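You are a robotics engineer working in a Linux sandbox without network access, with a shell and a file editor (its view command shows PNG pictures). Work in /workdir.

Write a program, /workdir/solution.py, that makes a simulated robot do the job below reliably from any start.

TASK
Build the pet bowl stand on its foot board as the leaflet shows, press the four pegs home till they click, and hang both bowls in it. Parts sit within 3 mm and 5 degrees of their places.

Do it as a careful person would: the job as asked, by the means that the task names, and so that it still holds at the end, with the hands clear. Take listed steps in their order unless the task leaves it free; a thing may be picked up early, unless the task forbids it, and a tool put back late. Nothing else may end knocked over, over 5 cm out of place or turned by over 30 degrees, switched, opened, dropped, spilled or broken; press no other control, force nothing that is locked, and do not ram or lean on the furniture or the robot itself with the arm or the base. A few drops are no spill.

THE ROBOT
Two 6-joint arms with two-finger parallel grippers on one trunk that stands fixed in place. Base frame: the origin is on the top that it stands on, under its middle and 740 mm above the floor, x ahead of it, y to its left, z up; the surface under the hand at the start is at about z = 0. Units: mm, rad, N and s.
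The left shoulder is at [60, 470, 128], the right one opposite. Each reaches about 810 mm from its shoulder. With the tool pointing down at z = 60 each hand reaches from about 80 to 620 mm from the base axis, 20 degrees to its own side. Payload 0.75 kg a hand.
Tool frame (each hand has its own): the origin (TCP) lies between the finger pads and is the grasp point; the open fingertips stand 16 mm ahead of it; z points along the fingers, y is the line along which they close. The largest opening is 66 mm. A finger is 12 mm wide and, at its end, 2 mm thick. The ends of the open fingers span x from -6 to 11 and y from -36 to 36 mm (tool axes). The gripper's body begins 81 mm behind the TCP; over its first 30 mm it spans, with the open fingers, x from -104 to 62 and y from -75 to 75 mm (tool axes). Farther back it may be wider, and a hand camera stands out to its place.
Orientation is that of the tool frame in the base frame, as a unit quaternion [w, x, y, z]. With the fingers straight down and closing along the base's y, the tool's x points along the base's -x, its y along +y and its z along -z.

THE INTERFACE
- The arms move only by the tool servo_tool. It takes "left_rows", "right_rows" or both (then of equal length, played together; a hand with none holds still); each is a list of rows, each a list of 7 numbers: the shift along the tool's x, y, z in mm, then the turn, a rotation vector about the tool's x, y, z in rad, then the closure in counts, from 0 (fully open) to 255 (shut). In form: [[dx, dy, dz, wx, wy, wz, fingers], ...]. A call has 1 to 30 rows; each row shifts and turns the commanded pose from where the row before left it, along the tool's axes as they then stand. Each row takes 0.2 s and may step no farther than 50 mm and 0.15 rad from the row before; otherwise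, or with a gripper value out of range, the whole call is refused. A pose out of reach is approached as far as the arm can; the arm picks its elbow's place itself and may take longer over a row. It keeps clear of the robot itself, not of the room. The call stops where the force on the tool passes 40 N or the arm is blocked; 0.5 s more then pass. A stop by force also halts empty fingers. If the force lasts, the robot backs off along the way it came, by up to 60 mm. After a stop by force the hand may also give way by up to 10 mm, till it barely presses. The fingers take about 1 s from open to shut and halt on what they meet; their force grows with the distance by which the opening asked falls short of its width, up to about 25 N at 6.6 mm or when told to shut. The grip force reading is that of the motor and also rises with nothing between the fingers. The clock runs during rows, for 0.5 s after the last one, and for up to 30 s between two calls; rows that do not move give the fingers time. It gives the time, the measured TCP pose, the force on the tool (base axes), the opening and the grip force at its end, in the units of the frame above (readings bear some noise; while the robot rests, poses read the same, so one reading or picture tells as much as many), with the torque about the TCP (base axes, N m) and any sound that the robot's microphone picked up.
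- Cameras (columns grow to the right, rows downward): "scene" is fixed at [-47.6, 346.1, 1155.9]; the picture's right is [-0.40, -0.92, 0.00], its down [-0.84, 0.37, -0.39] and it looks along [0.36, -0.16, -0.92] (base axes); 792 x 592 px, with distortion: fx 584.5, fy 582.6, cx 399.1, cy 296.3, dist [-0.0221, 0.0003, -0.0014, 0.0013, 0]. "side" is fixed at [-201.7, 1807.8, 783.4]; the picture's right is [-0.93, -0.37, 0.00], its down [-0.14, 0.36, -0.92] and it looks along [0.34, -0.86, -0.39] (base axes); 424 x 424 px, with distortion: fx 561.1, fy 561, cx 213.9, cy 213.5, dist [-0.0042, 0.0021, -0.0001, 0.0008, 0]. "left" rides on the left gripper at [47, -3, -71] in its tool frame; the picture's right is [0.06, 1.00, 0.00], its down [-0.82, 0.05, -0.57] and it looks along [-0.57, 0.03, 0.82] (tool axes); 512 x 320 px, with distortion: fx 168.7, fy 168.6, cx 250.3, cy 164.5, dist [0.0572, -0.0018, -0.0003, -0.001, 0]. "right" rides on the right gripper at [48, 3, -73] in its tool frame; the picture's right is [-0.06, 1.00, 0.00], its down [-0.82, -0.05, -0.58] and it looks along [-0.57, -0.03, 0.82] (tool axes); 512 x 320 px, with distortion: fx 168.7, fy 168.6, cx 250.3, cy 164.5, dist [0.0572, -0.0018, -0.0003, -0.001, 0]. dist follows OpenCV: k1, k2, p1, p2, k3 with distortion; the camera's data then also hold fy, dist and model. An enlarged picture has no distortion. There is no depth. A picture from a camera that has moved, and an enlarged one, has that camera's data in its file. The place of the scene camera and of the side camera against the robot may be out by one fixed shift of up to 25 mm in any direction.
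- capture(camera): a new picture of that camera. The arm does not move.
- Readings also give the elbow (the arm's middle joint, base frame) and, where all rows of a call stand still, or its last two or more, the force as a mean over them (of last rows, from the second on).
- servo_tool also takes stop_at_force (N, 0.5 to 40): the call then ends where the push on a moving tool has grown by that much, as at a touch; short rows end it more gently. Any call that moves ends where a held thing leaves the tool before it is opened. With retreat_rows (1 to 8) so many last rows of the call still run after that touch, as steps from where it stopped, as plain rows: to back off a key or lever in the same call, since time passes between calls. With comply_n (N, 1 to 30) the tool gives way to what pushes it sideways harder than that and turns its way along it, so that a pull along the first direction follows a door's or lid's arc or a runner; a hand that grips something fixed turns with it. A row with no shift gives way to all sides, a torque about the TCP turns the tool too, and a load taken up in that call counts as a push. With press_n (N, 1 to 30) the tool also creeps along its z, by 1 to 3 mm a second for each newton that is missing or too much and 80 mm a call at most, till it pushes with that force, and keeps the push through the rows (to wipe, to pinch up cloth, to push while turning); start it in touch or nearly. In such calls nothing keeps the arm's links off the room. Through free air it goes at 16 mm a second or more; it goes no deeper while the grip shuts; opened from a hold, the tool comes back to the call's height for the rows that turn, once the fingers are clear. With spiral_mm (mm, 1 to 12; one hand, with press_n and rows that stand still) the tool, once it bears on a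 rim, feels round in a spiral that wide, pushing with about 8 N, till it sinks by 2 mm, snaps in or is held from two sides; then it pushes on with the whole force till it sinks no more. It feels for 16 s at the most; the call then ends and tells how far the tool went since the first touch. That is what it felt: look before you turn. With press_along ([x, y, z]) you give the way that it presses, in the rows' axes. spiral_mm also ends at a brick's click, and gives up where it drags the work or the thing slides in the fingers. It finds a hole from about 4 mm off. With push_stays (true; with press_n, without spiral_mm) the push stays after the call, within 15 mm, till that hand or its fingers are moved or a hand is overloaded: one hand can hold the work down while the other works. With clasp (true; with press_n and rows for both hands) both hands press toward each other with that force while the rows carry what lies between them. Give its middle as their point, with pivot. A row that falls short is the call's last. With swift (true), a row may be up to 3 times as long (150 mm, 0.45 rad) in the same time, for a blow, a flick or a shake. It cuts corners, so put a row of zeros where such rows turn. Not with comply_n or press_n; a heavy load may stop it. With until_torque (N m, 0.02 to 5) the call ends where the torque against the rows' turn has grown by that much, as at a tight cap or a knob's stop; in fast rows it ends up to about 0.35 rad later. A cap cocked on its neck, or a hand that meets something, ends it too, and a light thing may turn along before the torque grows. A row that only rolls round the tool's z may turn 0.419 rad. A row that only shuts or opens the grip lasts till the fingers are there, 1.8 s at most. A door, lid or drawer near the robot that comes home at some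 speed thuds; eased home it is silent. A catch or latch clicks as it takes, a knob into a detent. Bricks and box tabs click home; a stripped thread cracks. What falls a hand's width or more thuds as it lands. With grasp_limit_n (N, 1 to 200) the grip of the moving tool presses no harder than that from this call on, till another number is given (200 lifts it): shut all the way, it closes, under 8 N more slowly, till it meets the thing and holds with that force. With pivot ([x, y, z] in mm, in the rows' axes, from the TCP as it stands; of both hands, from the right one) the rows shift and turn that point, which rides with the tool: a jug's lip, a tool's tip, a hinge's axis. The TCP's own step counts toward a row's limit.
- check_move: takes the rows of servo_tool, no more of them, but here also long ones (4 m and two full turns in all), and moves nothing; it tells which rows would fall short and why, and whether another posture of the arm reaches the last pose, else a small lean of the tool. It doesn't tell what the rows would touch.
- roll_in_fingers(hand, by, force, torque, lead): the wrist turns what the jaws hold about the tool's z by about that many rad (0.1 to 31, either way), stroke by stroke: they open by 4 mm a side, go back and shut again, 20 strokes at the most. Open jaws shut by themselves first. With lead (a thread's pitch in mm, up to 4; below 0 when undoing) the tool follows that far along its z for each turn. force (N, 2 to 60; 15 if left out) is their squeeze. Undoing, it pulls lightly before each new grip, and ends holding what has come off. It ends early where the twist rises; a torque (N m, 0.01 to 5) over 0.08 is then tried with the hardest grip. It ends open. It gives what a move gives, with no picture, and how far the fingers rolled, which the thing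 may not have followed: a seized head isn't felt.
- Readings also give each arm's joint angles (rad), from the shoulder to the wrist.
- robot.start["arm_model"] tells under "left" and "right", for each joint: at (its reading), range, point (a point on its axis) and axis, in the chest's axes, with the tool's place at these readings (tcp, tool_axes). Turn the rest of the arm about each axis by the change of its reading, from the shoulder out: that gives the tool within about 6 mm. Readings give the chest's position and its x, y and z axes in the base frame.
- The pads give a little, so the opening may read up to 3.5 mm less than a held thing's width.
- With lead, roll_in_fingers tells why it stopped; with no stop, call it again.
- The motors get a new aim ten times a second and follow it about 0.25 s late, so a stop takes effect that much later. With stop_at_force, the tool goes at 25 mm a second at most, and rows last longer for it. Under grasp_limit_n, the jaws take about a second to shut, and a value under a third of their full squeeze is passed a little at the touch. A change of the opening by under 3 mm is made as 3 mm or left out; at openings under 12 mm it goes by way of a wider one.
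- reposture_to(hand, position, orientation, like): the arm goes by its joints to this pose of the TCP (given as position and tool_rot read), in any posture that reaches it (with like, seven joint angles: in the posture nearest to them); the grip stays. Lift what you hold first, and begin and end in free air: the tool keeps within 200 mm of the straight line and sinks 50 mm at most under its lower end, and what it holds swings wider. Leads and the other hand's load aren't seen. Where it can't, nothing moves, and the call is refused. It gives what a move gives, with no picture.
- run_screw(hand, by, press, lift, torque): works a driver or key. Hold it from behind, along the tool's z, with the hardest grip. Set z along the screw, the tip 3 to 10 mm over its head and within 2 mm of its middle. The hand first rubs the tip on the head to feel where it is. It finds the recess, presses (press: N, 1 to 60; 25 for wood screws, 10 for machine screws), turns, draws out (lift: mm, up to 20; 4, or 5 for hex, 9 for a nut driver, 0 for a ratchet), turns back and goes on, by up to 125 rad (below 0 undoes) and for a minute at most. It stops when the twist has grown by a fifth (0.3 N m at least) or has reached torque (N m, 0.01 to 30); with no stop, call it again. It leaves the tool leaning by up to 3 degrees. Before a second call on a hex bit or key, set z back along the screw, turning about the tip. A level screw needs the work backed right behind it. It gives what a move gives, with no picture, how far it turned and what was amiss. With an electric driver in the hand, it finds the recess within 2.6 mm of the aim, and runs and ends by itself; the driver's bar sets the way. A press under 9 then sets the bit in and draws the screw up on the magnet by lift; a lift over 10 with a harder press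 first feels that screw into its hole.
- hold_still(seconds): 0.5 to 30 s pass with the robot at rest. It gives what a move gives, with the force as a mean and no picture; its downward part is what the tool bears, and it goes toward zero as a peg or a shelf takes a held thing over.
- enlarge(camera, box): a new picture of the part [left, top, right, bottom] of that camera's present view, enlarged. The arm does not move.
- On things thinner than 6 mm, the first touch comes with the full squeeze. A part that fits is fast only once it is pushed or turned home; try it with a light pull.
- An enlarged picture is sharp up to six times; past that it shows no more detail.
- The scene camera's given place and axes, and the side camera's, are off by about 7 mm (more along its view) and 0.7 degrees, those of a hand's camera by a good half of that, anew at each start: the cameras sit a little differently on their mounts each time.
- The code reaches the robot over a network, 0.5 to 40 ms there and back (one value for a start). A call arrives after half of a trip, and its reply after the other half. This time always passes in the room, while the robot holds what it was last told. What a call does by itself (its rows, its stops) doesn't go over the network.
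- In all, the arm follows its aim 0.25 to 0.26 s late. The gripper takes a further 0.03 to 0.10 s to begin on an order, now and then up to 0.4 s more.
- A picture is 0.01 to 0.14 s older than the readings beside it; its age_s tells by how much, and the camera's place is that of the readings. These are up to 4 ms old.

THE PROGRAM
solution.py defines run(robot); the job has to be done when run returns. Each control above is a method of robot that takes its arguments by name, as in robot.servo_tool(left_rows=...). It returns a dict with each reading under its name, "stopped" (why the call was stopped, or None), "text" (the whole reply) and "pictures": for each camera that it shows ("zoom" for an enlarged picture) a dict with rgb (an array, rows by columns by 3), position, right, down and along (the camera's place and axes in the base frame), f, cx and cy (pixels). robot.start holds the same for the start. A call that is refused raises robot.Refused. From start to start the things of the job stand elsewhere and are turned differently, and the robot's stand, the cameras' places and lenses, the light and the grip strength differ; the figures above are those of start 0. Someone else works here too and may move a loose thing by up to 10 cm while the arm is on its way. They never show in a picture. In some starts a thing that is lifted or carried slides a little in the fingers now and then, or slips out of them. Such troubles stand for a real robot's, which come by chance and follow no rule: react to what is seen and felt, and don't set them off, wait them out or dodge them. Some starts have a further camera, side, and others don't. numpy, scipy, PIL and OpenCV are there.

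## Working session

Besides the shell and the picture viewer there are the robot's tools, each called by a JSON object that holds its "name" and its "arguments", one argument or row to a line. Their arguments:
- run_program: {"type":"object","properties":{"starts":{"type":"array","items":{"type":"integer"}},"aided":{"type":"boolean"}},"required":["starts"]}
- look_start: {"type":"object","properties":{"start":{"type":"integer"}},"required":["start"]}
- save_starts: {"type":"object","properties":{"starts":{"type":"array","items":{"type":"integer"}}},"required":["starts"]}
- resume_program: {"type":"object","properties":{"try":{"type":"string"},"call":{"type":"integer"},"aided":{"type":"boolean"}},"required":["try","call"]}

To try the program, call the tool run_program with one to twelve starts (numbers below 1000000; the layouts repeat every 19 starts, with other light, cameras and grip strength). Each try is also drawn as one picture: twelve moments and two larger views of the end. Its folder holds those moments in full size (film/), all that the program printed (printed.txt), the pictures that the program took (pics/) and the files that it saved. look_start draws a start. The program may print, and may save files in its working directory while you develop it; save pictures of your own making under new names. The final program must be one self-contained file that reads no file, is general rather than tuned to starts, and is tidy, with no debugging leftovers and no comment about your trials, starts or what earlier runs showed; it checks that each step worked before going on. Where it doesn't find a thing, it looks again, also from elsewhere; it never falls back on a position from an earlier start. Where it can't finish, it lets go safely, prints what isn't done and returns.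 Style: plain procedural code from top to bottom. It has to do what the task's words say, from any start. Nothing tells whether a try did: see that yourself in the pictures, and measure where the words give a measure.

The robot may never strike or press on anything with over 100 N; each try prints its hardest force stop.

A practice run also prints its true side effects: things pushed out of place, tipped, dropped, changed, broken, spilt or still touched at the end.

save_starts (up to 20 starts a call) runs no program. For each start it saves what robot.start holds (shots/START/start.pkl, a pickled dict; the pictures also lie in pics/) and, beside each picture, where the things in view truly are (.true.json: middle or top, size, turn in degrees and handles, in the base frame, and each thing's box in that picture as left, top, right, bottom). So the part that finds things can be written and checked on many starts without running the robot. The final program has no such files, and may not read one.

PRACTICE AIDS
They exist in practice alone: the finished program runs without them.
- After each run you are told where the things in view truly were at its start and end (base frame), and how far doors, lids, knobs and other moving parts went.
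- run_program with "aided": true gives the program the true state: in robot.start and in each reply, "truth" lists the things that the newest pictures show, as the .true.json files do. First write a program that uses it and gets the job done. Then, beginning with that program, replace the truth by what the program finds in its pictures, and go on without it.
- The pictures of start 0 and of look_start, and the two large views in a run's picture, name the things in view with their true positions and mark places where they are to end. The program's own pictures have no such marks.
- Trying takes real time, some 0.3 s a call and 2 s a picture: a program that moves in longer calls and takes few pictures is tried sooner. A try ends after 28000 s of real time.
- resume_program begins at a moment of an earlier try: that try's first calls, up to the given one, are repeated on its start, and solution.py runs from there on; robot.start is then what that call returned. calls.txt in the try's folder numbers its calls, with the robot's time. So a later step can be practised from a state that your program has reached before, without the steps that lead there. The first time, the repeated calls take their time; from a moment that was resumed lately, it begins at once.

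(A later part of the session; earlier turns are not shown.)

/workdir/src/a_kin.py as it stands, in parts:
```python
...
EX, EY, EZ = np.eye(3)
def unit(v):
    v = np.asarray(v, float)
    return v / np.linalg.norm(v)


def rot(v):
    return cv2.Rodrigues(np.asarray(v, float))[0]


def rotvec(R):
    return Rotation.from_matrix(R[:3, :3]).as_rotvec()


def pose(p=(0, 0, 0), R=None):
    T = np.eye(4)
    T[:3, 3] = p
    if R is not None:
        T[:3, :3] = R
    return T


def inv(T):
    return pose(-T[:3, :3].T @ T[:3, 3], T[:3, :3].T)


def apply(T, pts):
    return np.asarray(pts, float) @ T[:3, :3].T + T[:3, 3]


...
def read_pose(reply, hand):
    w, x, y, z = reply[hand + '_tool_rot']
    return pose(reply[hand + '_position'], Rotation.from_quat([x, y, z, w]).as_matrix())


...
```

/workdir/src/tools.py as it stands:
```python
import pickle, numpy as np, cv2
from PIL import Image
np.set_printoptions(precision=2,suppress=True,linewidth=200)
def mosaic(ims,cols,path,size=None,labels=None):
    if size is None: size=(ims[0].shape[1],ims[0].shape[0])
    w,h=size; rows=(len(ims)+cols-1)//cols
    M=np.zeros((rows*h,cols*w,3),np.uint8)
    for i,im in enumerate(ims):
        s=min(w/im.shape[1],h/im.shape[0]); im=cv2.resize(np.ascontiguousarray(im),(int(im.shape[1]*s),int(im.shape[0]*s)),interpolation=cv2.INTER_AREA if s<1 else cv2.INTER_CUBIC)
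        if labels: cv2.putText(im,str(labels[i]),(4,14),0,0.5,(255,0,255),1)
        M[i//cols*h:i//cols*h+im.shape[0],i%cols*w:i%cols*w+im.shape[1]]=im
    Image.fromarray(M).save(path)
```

View /workdir/tmp/a.png

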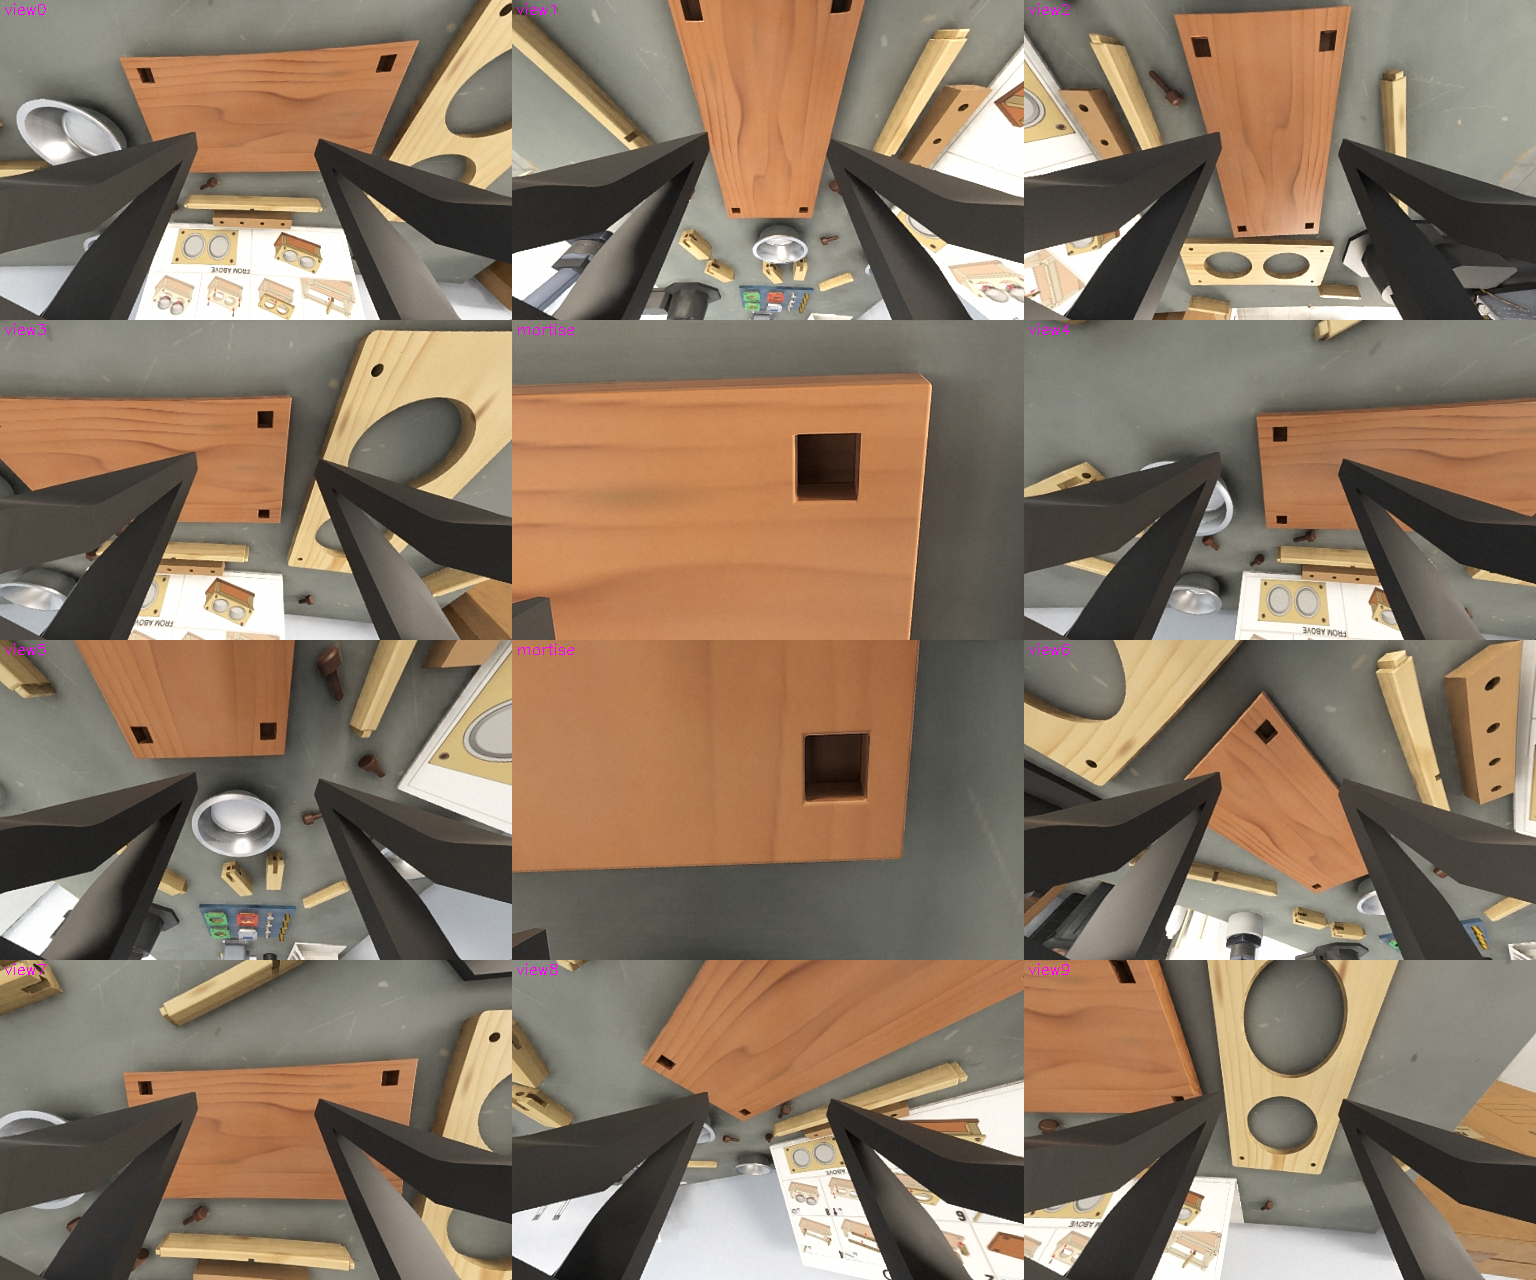

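View /workdir/tmp/b.png

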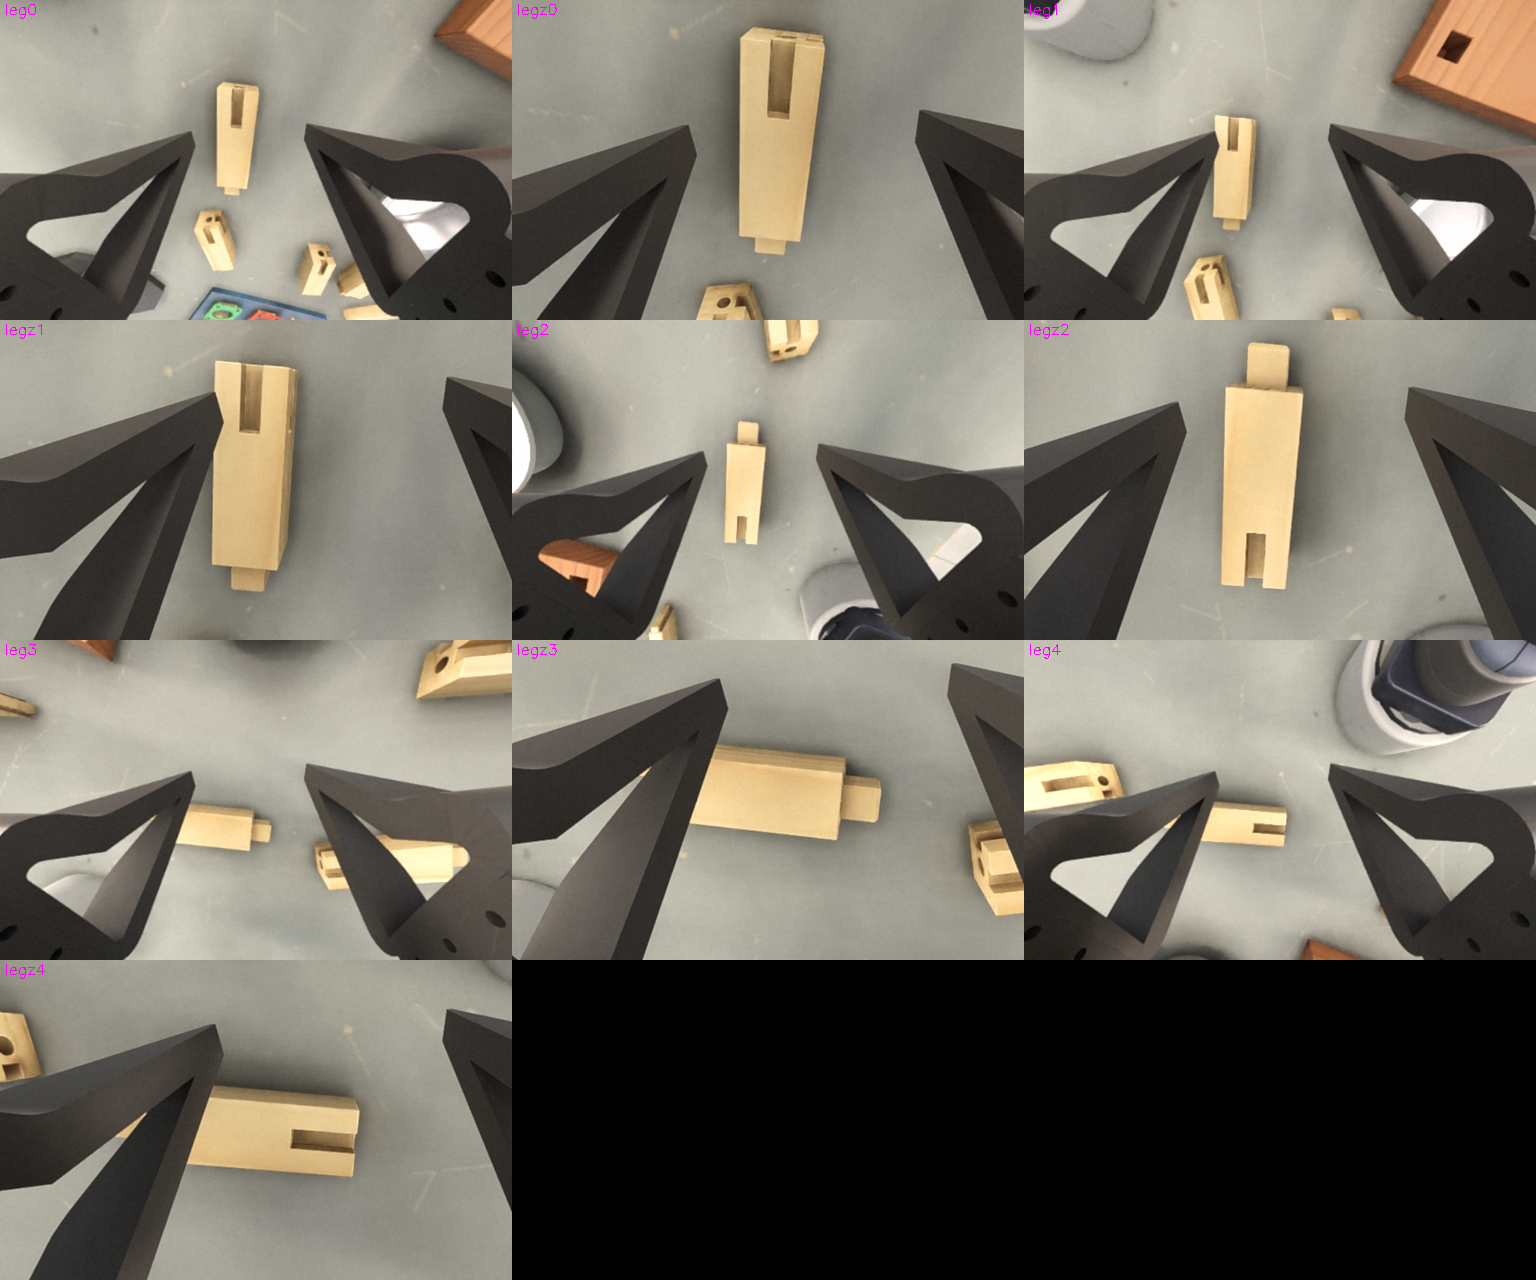

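```bash
cd /workdir
cat > tmp/t.py <<'E'
import sys; sys.path.insert(0,'src')
from a_kin import *
from tools import *
LOG,PICS=pickle.load(open('runs/004_start8/log.pkl','rb'))
H=[p for p in PICS if p['cam']=='scene']
print([(i,p['tag']) for i,p in enumerate(H)])
def crop(p,w=520,h=400):
    im=p['p']['rgb']; return im[294-h//2:294+h//2,396-w//2:396+w//2]
mosaic([H[0]['p']['rgb'],crop(H[4]),crop(H[5]),crop(H[7]),crop(H[10]),crop(H[16],260,200)],3,'tmp/a.png',size=(520,400))
E
python3 tmp/t.py
```

```text
[(0, 'scene'), (1, 'foot board'), (2, 'stand leg'), (3, 'stand leg'), (4, 'stand leg'), (5, 'stand leg'), (6, 'long rail'), (7, 'end rail'), (8, 'long rail'), (9, 'end rail'), (10, 'narrow cross rail'), (11, 'two-hole stand top'), (12, 'steel pet bowl'), (13, 'steel pet bowl'), (14, 'dark peg'), (15, 'dark peg'), (16, 'dark peg')]
```

View /workdir/tmp/a.png

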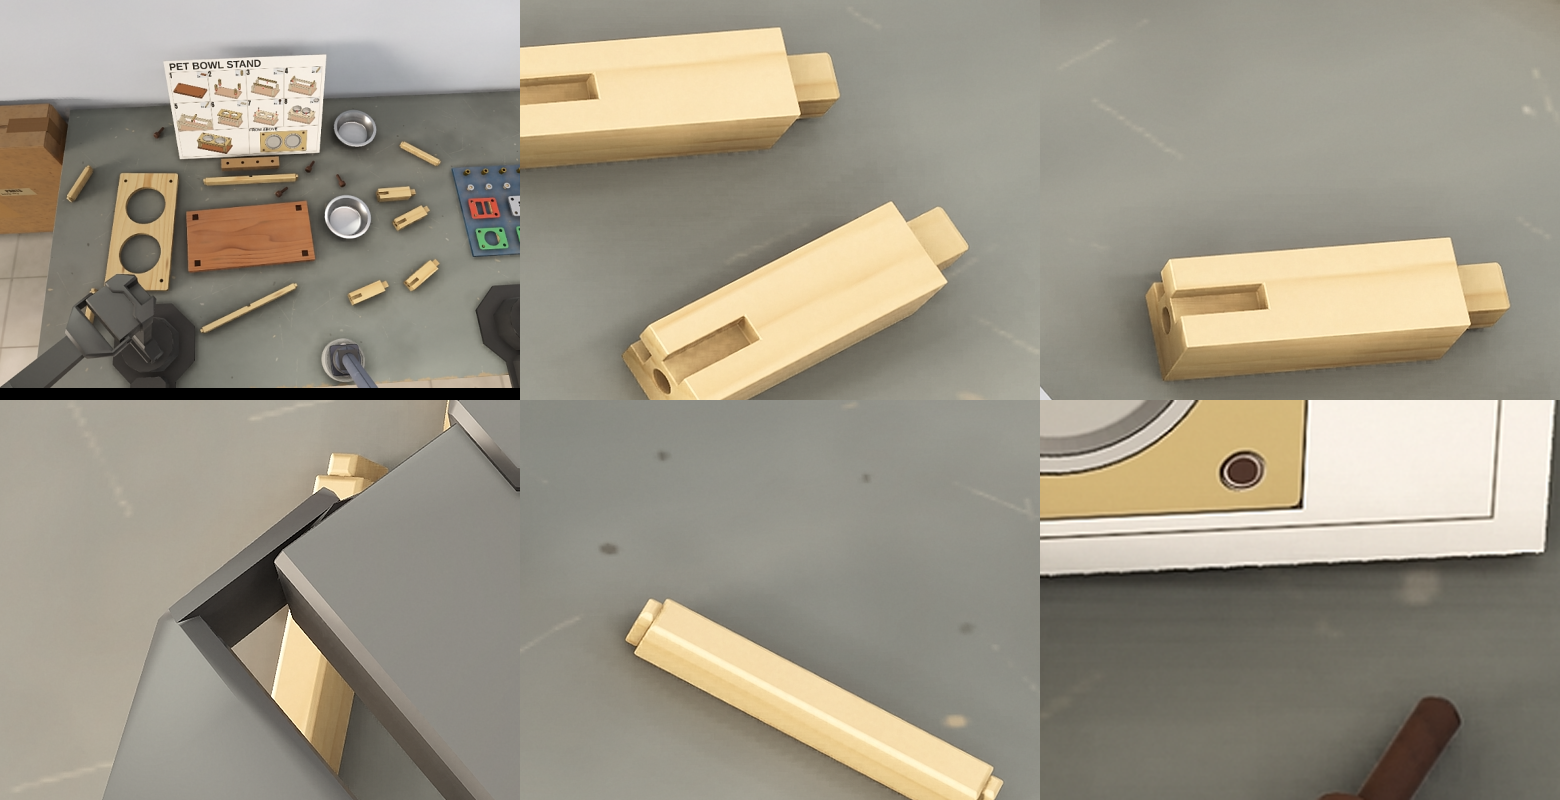

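```bash
cd /workdir; cat > src/b_fit.py <<'E'


# ---------------------------------------------------------------- shapes as edge points

def edge_points(a, b, n1, n2, r, step=2.0):
    """Rows of point, direction, the two faces' normals and the rounding, along one edge."""
    a, b = np.asarray(a, float), np.asarray(b, float)
    n = max(1, int(round((np.linalg.norm(b - a) - 2 * abs(r)) / step)))
    d = unit(b - a)
    a, b = a + d * abs(r), b - d * abs(r)
    return [np.r_[a + (b - a) * (i + 0.5) / n, d, n1, n2, r] for i in range(n)]


def ring_points(centre, radius, up, out, r=0.0, step=2.0):
    """The same for a level circle; up and out (+1 or -1) give its two faces."""
    n = max(16, int(2 * np.pi * radius / step))
    rows = []
    for a in (np.arange(n) + 0.5) * 2 * np.pi / n:
        e = np.array([np.cos(a), np.sin(a), 0])
        rows.append(np.r_[centre + radius * e, np.cross(EZ, e), up * EZ, out * e, r])
    return rows


def block_shape(solids, cuts=(), bevel=0.3, step=2.0):
    """Edge points and filled cells of boxes (x0, x1, y0, y1, z0, z1) with boxes cut out."""
    every = np.array(list(solids) + list(cuts), float).reshape(-1, 3, 2)
    marks = [np.unique(every[:, k]) for k in range(3)]
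    mid = np.stack(np.meshgrid(*[(m[1:] + m[:-1]) / 2 for m in marks], indexing='ij'), -1)
    inside = [((mid > b[:, 0]) & (mid < b[:, 1])).all(-1) for b in every]
    filled = np.any(inside[:len(solids)], 0) & ~np.any(inside[len(solids):] + [np.zeros_like(inside[0])], 0)
    padded, rows, axes = np.pad(filled, 1), [], np.eye(3)
    for k in range(3):
        i, j = (k + 1) % 3, (k + 2) % 3
        grid = padded.transpose(k, i, j)
        for u, v in np.ndindex(len(marks[i]), len(marks[j])):
            four = grid[1:-1, u:u + 2, v:v + 2].reshape(-1, 4)
            code = np.where(four.sum(1) == 1, four.argmax(1), np.where(four.sum(1) == 3, 4 + four.argmin(1), -1))
            ends = np.r_[0, np.flatnonzero(np.diff(code)) + 1, len(code)]
            for lo, hi in zip(ends, ends[1:]):
                c = code[lo]
                if c >= 0:
                    s = 1 if c < 4 else -1
                    at = marks[i][u] * axes[i] + marks[j][v] * axes[j]
                    rows += edge_points(at + marks[k][lo] * axes[k], at + marks[k][hi] * axes[k],
                                        s * (1 - c % 4 // 2 * 2) * axes[i], s * (1 - c % 2 * 2) * axes[j],
                                        bevel if c < 4 else -1e-3, step)
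    boxes = []
    for u, v in np.ndindex(filled.shape[1:]):
        ends = np.flatnonzero(np.diff(np.r_[0, filled[:, u, v], 0]))
        boxes += [[marks[0][[lo, hi]], marks[1][u:u + 2], marks[2][v:v + 2]] for lo, hi in ends.reshape(-1, 2)]
    return dict(edges=np.array(rows), boxes=np.array(boxes), holes=[], rods=[])


def hidden(shape, pts, eye):
    """Which points (in the shape's frame) the shape hides from the eye."""
    ray = eye - pts
    ray[np.abs(ray) < 1e-9] = 1e-9
    out = np.zeros(len(pts), bool)
    if len(shape['boxes']):
        t = (shape['boxes'][None] - pts[:, None, :, None]) / ray[:, None, :, None]
        t0, t1 = np.maximum(t.min(3).max(2), 0), np.minimum(t.max(3).min(2), 1)
        hit = t1 > t0
        for x, y, radius in shape['holes']:
            free = [np.hypot(pts[:, :1] + s * ray[:, :1] - x, pts[:, 1:2] + s * ray[:, 1:2] - y) < radius for s in (t0, t1)]
            hit &= ~(free[0] & free[1])
        out |= hit.any(1)
    for radius, z0, z1 in shape['rods']:
        t = np.sort((np.array([z0, z1]) - pts[:, 2:]) / ray[:, 2:], 1).clip(0, 1)
        near = (-(pts[:, :2] * ray[:, :2]).sum(1) / (ray[:, :2] ** 2).sum(1)).clip(t[:, 0], t[:, 1])
        out |= (t[:, 1] > t[:, 0]) & (np.linalg.norm(pts[:, :2] + near[:, None] * ray[:, :2], axis=1) < radius)
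    return out


def visible_edges(shape, eye):
    """Point, direction, outward normal and outline flag of the edge points that face the eye."""
    E = shape['edges']
    P, D, N1, N2, r = E[:, :3], E[:, 3:6], E[:, 6:9], E[:, 9:12], E[:, 12:]
    centre = P - r * (N1 + N2)
    ray = eye - centre
    dist = np.linalg.norm(ray, axis=1, keepdims=True)
    ray = ray / dist
    a, b = (ray * N1).sum(1), (ray * N2).sum(1)
    rod = ~N1.any(1)
    outline = rod | ((r[:, 0] >= 0) & (np.minimum(a, b) < 0))
    side = np.cross(D, ray)
    side /= np.linalg.norm(side, axis=1, keepdims=True) + 1e-9
    side *= np.where(rod | ((side * (N1 + N2)).sum(1) > 0), 1, -1)[:, None]
    N = np.where(outline[:, None], side, (N1 + N2) * 0.7071)
    N[rod] += ray[rod] * (r / dist)[rod]
    P = centre + r * N
    keep = (rod | np.where(r[:, 0] >= 0, np.maximum(a, b) > 0.03, np.minimum(a, b) > 0.1))
    keep &= np.abs((D * ray).sum(1)) < 0.995
    keep[keep] = ~hidden(shape, P[keep] + N[keep] * (0.25 + 0.45 * r[keep] * ~rod[keep, None]), eye)
    return P[keep], D[keep], side[keep], outline[keep]


# ---------------------------------------------------------------- pictures

def as_view(pic):
    R = np.column_stack([pic['right'], pic['down'], pic['along']])
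    u, _, vt = np.linalg.svd(R)
    return dict(T=pose(pic['position'], u @ vt), f=np.array([pic['f'], pic.get('fy', pic['f'])]),
                c=np.array([pic['cx'], pic['cy']]), dist=pic.get('dist'),
                rgb=cv2.GaussianBlur(pic['rgb'].astype(np.float32), (0, 0), 0.7))


def pixels(view, pts):
    """Pixels of points given in the camera's frame."""
    xy = pts[..., :2] / np.maximum(pts[..., 2:], 1e-3)
    if view['dist'] is not None:
        k1, k2, p1, p2 = view['dist'][:4]
        x, y = xy[..., 0].clip(-2.5, 2.5), xy[..., 1].clip(-2.5, 2.5)
        rr = x * x + y * y
        g = 1 + k1 * rr + k2 * rr * rr
        xy = np.stack([x * g + 2 * p1 * x * y + p2 * (rr + 2 * x * x), y * g + p1 * (rr + 2 * y * y) + 2 * p2 * x * y], -1)
    return xy * view['f'] + view['c']


def project(view, pts):
    return pixels(view, apply(inv(view['T']), pts))


def in_picture(view, uv, margin=2):
    h, w = view['rgb'].shape[:2]
    return (uv[..., 0] > margin) & (uv[..., 0] < w - 1 - margin) & (uv[..., 1] > margin) & (uv[..., 1] < h - 1 - margin)


def sample(img, uv):
    uv = np.asarray(uv, np.float32)
    flat = uv.reshape(len(uv), -1, 2)
    out = cv2.remap(img, flat[..., 0], flat[..., 1], cv2.INTER_LINEAR, borderMode=cv2.BORDER_REPLICATE)
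    return out.reshape(uv.shape[:-1] + img.shape[2:])
E
cat > tmp/meas.py <<'E'
import sys; sys.path.insert(0,'src')
exec(open('src/a_kin.py').read()+open('src/b_fit.py').read())
from tools import *
from scipy.optimize import least_squares
def edges_in(view,shape,T):
    P,D,N,O=visible_edges(shape,apply(inv(T),view['T'][:3,3]))
    C=inv(view['T'])@T
    uv=pixels(view,apply(C,P)); t=pixels(view,apply(C,P+0.1*D))-uv; t/=np.linalg.norm(t,axis=1,keepdims=True)
    n=np.c_[t[:,1],-t[:,0]]
    k=in_picture(view,uv,4)&(apply(C,P)[:,2]>20)
    return P[k],D[k],N[k],O[k],uv[k],n[k],t[k]
def search(view,uv,n,t,R):
    s=np.arange(-R-1,R+1.01,0.5)
    pr=sum(sample(view['rgb'],uv[:,None]+s[None,:,None]*n[:,None]+k*t[:,None]) for k in(-1,0,1))/3
    g=np.linalg.norm(pr[:,2:]-pr[:,:-2],axis=2); s=s[1:-1]
    pk=(g[:,1:-1]>=g[:,2:])&(g[:,1:-1]>g[:,:-2])
    sc=np.where(pk,np.minimum(g[:,1:-1],40)*np.exp(-0.5*(s[1:-1]/R*1.3)**2),0)
    i=sc.argmax(1)+1; a=np.arange(len(g))
    d=0.5*(g[a,i-1]-g[a,i+1])/np.minimum(g[a,i-1]-2*g[a,i]+g[a,i+1],-1e-6)
    col=pr[a,i+1]
    return s[i]+0.5*d.clip(-1,1), np.where(sc.max(1)>0,g[a,i],0), col
def fit(view,shape,T,Rs=(12,8,5,3,2,2),prior=None,only=False):
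    T0=T
    for R in Rs:
        P,D,N,O,uv,n,t=edges_in(view,shape,T)
        d,g,col=search(view,uv,n,t,R)
        tg=uv+d[:,None]*n; w0=np.clip((g-2)/15,0,1)*np.where(O,1,0.0 if only else 0.3)*(col[:,0]>col[:,2]*1.12)
        for it in range(4):
            C=inv(view['T'])@T
            u=pixels(view,apply(C,P)); e=((tg-u)*n).sum(1)
            J=np.stack([((pixels(view,apply(C@(pose(np.eye(3)[k]*.01) if k<3 else pose(R=rot(np.eye(3)[k-3]*1e-4))),P))-u)*n).sum(1)/(.01 if k<3 else 1e-4) for k in range(6)],1)
            w=w0/(1+(e/(R/5))**2)**2
            H=J.T@(J*w[:,None])+np.diag([1e-3]*3+[10]*3); x=np.linalg.solve(H,J.T@(w*e))
            T=T@pose(x[:3],rot(x[3:]))
    return T,(P,D,N,O,uv,n,e,w,J)
def draw(view,shape,T,k=1):
    im=cv2.resize(view['rgb'].astype(np.uint8),None,fx=k,fy=k,interpolation=cv2.INTER_CUBIC)
    P,D,N,O,uv,n,t=edges_in(view,shape,T)
    for u,o in zip(uv,O):
        x,y=np.round((u+.5)*k-.5).astype(int); im[y,x]=(0,0,255) if o else (255,0,0)
    return im
def board(a=145,b=60,m=9,L=170,W=85):
    return block_shape([(-L,L,-W,W,0,24)],[(x-m,x+m,y-m,y+m,6,25) for x in(-a,a) for y in(-b,b)],0.5)
def report(res,T,view,O_only=True):
    P,D,N,O,uv,n,e,w,J=res
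    # offsets per edge in mm
    C=inv(view['T'])@T
    sc=((pixels(view,apply(C,P+0.1*N))-pixels(view,apply(C,P)))*n).sum(1)*10
    key=[(int(np.abs(d).argmax()),)+tuple(np.round(p*(np.abs(d)<.5),0)) for p,d in zip(P,D)]
    for k in sorted(set(key)):
        m=np.array([q==k for q in key])&(w>0.002)
        if m.sum()>=3 and (O[m].mean()>.5 or not O_only): print('  dir','xyz'[k[0]],np.round(P[m].mean(0),2),'N',np.round(N[m].mean(0),2),'O' if O[m].mean()>.5 else '-',m.sum(),'off %.2f sd %.2f'%(np.median(e[m]/sc[m]),np.std(e[m]/sc[m])))
E
cat > tmp/t.py <<'E'
exec(open('tmp/meas.py').read())
LOG,PICS=pickle.load(open('runs/004_start8/log.pkl','rb'))
TB=pose((335,217,0),rot(EZ*np.radians(-87)))
p=[p for p in PICS if p['tag']=='foot board'][0]
v=as_view(p['p']); B=board()
T,res=fit(v,B,TB,(60,40,30,20,12,8,5,3,3))
print(T); report(res,T,v)
ims=[draw(v,B,T)]
for p in PICS:
    if p['tag'].startswith('view') and p['tag'] not in('view9','view10'):
        v=as_view(p['p']); T,res=fit(v,B,TB,(16,16,12,12,8,5,3,2,2))
        Ct=TB@inv(T)@v['T']
        print(p['tag'],Ct[:3,3]-v['T'][:3,3],np.degrees(rotvec(Ct@inv(v['T']))),np.degrees(rotvec(inv(v['T'])@Ct)),res[7].mean())
        if len(ims)<4: ims.append(draw(v,B,T,2))
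mosaic(ims,2,'tmp/a.png',size=(792,500))
E
python3 tmp/t.py
```

```text
[[  0.04   1.     0.01 315.02]
 [ -0.95   0.03   0.29 210.12]
 [  0.29  -0.02   0.96  20.71]
 [  0.     0.     0.     1.  ]]
  dir x [-44.84 -84.98   0.37] N [ 0.   -0.97 -0.26] O 84 off 0.22 sd 0.95
  dir x [-70.38 -69.02  23.64] N [0.   0.96 0.28] O 8 off 1.04 sd 0.80
  dir x [143.94  50.96  23.69] N [0.   0.93 0.38] O 7 off -1.11 sd 0.49
  dir x [-41.3   84.96  23.7 ] N [0.   0.92 0.4 ] O 67 off -0.11 sd 0.91
  dir y [-169.95    0.     23.72] N [-0.9   0.    0.43] O 84 off 0.01 sd 0.12
  dir y [-135.96   15.4    23.7 ] N [-0.91  0.    0.41] O 3 off -0.67 sd 0.57
  dir y [169.99 -14.08   0.43] N [ 0.99  0.   -0.14] O 70 off 0.02 sd 0.20
  dir z [-169.75  -84.93   12.  ] N [-0.5  -0.87  0.  ] O 12 off -0.41 sd 0.87
view0 [-3.32 15.06 -2.09] [-3.16  1.67 -2.93] [ 1.81 -4.19  0.71] 0.19462237271012656
view1 [-3.34 -3.31 -5.61] [-2.47  0.53 -2.58] [-2.4  -2.05  1.74] 0.644906178836057
view2 [-1.22 17.98 -0.07] [-3.64  1.4  -2.87] [ 3.57 -0.29  3.26] 0.4771074721980966
view3 [16.1  14.11 17.69] [-3.6   6.73 -2.36] [ 6.94 -3.95  0.13] 0.190350316664
view4 [29.88 12.49 72.66] [-4.46 12.05 -2.72] [12.32 -4.55  0.02] 0.1140796174857541
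view5 [ 36.19 -11.72 -10.05] [ 0.29  8.97 -5.59] [  0.84 -10.52  -0.62] 0.45684867953028524
view6 [-2.9  -1.16 -5.71] [-2.55 -0.58 -2.49] [-1.66  0.12  3.2 ] 0.2907053440913541
view7 [-6.02 31.9  -2.39] [-4.9  0.8 -2. ] [ 1.02 -5.14  1.09] 0.34830915274177493
view8 [ 1.04 -1.59 -2.  ] [-1.53  0.83 -2.3 ] [-0.18 -2.86 -0.31] 0.592207429670039<string>:8: RuntimeWarning: invalid value encountered in divide
```

View /workdir/tmp/a.png

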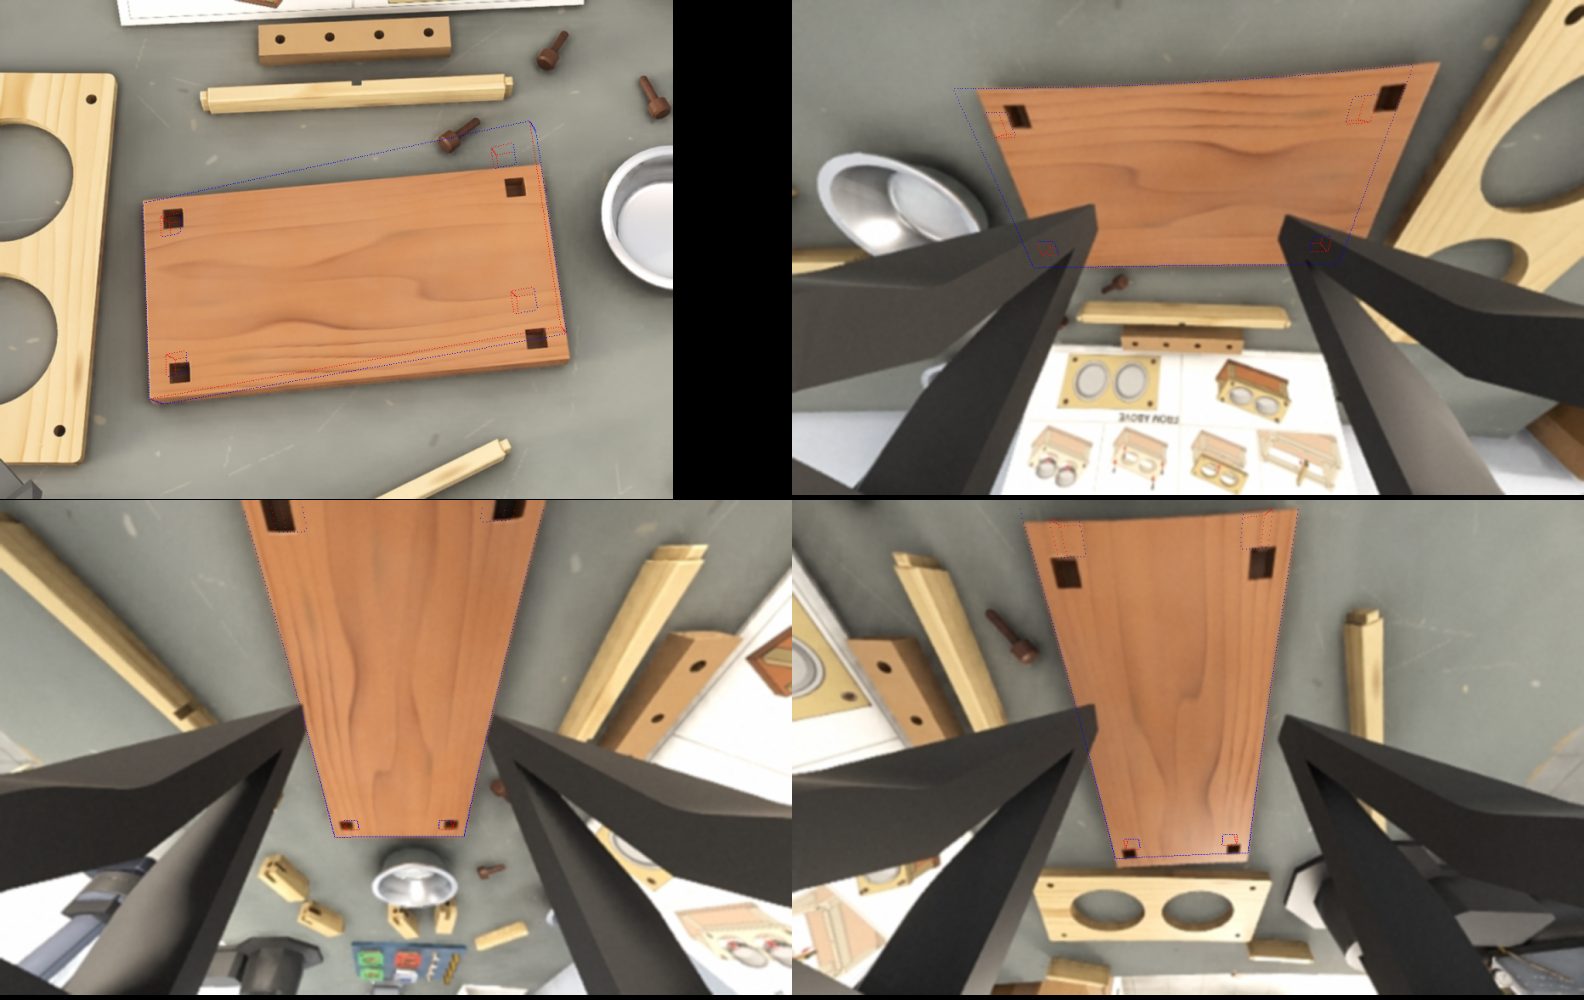

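```bash
cd /workdir; cat > tmp/t.py <<'E'
exec(open('tmp/meas.py').read())
import json
def chroma(rgb):
    x=rgb+6.
    return np.stack([np.log(x[...,0]/x[...,1]),np.log(x[...,1]/x[...,2])],-1)
for s in range(0,19):
    d=pickle.load(open(f'shots/{s}/start.pkl','rb'))
    out=[]
    for c in('scene','left'):
        v=as_view(d['pictures'][c]); ch=chroma(v['rgb']); L=v['rgb'].mean(2)
        g=np.stack(np.meshgrid(np.arange(120,600,10.),np.arange(-450,650,10.),[0.]),-1).reshape(-1,3)
        uv=project(v,g); uv=uv[in_picture(v,uv)&(apply(inv(v['T']),g)[:,2]>50)]
        cs=sample(ch,uv); l=sample(L,uv)
        k=(cs[:,0]<np.percentile(cs[:,0],40))&(l>50)
        ref=np.median(cs[k],0)
        r=ch-ref
        wood=(r[...,1]>0.2)&(r[...,0]>0.06)&(r[...,0]<0.28)&(L>np.median(l[k])*1.2)
        brd=(r[...,0]>0.36)&(L>np.median(l[k])*.8)
        out.append('%s ref %s L%3d wood %s brd %s'%(c[0],ref,np.median(l[k]),np.median(r[wood],0),np.median(r[brd],0)))
    print(s,' | '.join(out))
LOG,PICS=pickle.load(open('runs/004_start8/log.pkl','rb'))
ims=[]
for p in [PICS[0],PICS[3],PICS[15]]+[q for q in PICS if q['tag']=='foot board']+[PICS[-3],PICS[-5]]:
    v=as_view(p['p']); ch=chroma(v['rgb']); 
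    im=np.stack([ch[...,0]*350+40,ch[...,1]*400+20,v['rgb'].mean(2)*0],-1).clip(0,255).astype(np.uint8); ims.append(im)
mosaic(ims,3,'tmp/a.png',size=(512,350))
E
python3 tmp/t.py
```

```text
0 s ref [-0.03  0.03] L103 wood [0.16 0.25] brd [0.42 0.3 ] | l ref [-0.05  0.01] L103 wood [0.14 0.23] brd [0.4  0.31]
1 s ref [0.01 0.02] L 81 wood [0.19 0.3 ] brd [0.41 0.33] | l ref [-0.01  0.04] L 96 wood [0.16 0.26] brd [0.39 0.29]
2 s ref [-0.06 -0.  ] L 91 wood [0.16 0.25] brd [0.43 0.3 ] | l ref [0.02 0.03] L 98 wood [0.14 0.23] brd [0.39 0.31]
3 s ref [0.  0.1] L104 wood [0.15 0.25] brd [0.41 0.31] | l ref [0.02 0.13] L115 wood [0.12 0.23] brd [0.39 0.33]
4 s ref [-0.04  0.02] L 65 wood [0.18 0.28] brd [0.47 0.32] | l ref [0.   0.04] L 76 wood [0.15 0.24] brd [0.42 0.33]
5 s ref [-0.05 -0.02] L 88 wood [0.18 0.26] brd [0.44 0.32] | l ref [-0.03 -0.04] L 71 wood [0.14 0.24] brd [0.4  0.31]
6 s ref [0.05 0.11] L 60 wood [0.18 0.28] brd [0.41 0.26] | l ref [0.04 0.11] L 86 wood [0.15 0.25] brd [0.39 0.3 ]
7 s ref [-0.    0.06] L119 wood [0.13 0.24] brd [0.37 0.3 ] | l ref [-0.01  0.05] L122 wood [0.12 0.23] brd [0.38 0.32]
8 s ref [0.01 0.09] L111 wood [0.15 0.25] brd [0.42 0.32] | l ref [0.   0.08] L122 wood [0.12 0.23] brd [0.38 0.32]
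9 s ref [0.03 0.09] L112 wood [0.15 0.26] brd [0.38 0.28] | l ref [0.04 0.1 ] L 98 wood [0.12 0.23] brd [0.38 0.33]
10 s ref [0.02 0.07] L 91 wood [0.16 0.27] brd [0.43 0.3 ] | l ref [-0.    0.07] L 90 wood [0.15 0.23] brd [0.4  0.29]
11 s ref [-0.04 -0.  ] L 80 wood [0.18 0.28] brd [0.4  0.34] | l ref [-0.03  0.  ] L 90 wood [0.16 0.24] brd [0.42 0.31]
12 s ref [-0.04  0.04] L102 wood [0.15 0.23] brd [0.4  0.31] | l ref [-0.06  0.02] L 81 wood [0.15 0.24] brd [0.41 0.32]
13 s ref [-0.01  0.06] L 68 wood [0.16 0.27] brd [0.42 0.28] | l ref [-0.05  0.03] L 84 wood [0.16 0.25] brd [0.39 0.3 ]
14 s ref [-0.01  0.04] L 91 wood [0.16 0.25] brd [0.42 0.29] | l ref [-0.01  0.04] L 94 wood [0.14 0.23] brd [0.39 0.3 ]
15 s ref [0.07 0.07] L 90 wood [0.15 0.25] brd [0.41 0.3 ] | l ref [0.   0.04] L102 wood [0.14 0.24] brd [0.4  0.32]
16 s ref [-0.    0.11] L 92 wood [0.16 0.26] brd [0.42 0.28] | l ref [0.01 0.13] L 87 wood [0.15 0.25] brd [0.42 0.3 ]
17 s ref [-0.02  0.04] L 91 wood [0.16 0.26] brd [0.42 0.29] | l ref [0.02 0.07] L 75 wood [0.15 0.24] brd [0.4 0.3]
18 s ref [-0.05 -0.02] L109 wood [0.15 0.24] brd [0.4  0.31] | l ref [-0.03  0.02] L 99 wood [0.15 0.23] brd [0.39 0.31]
```

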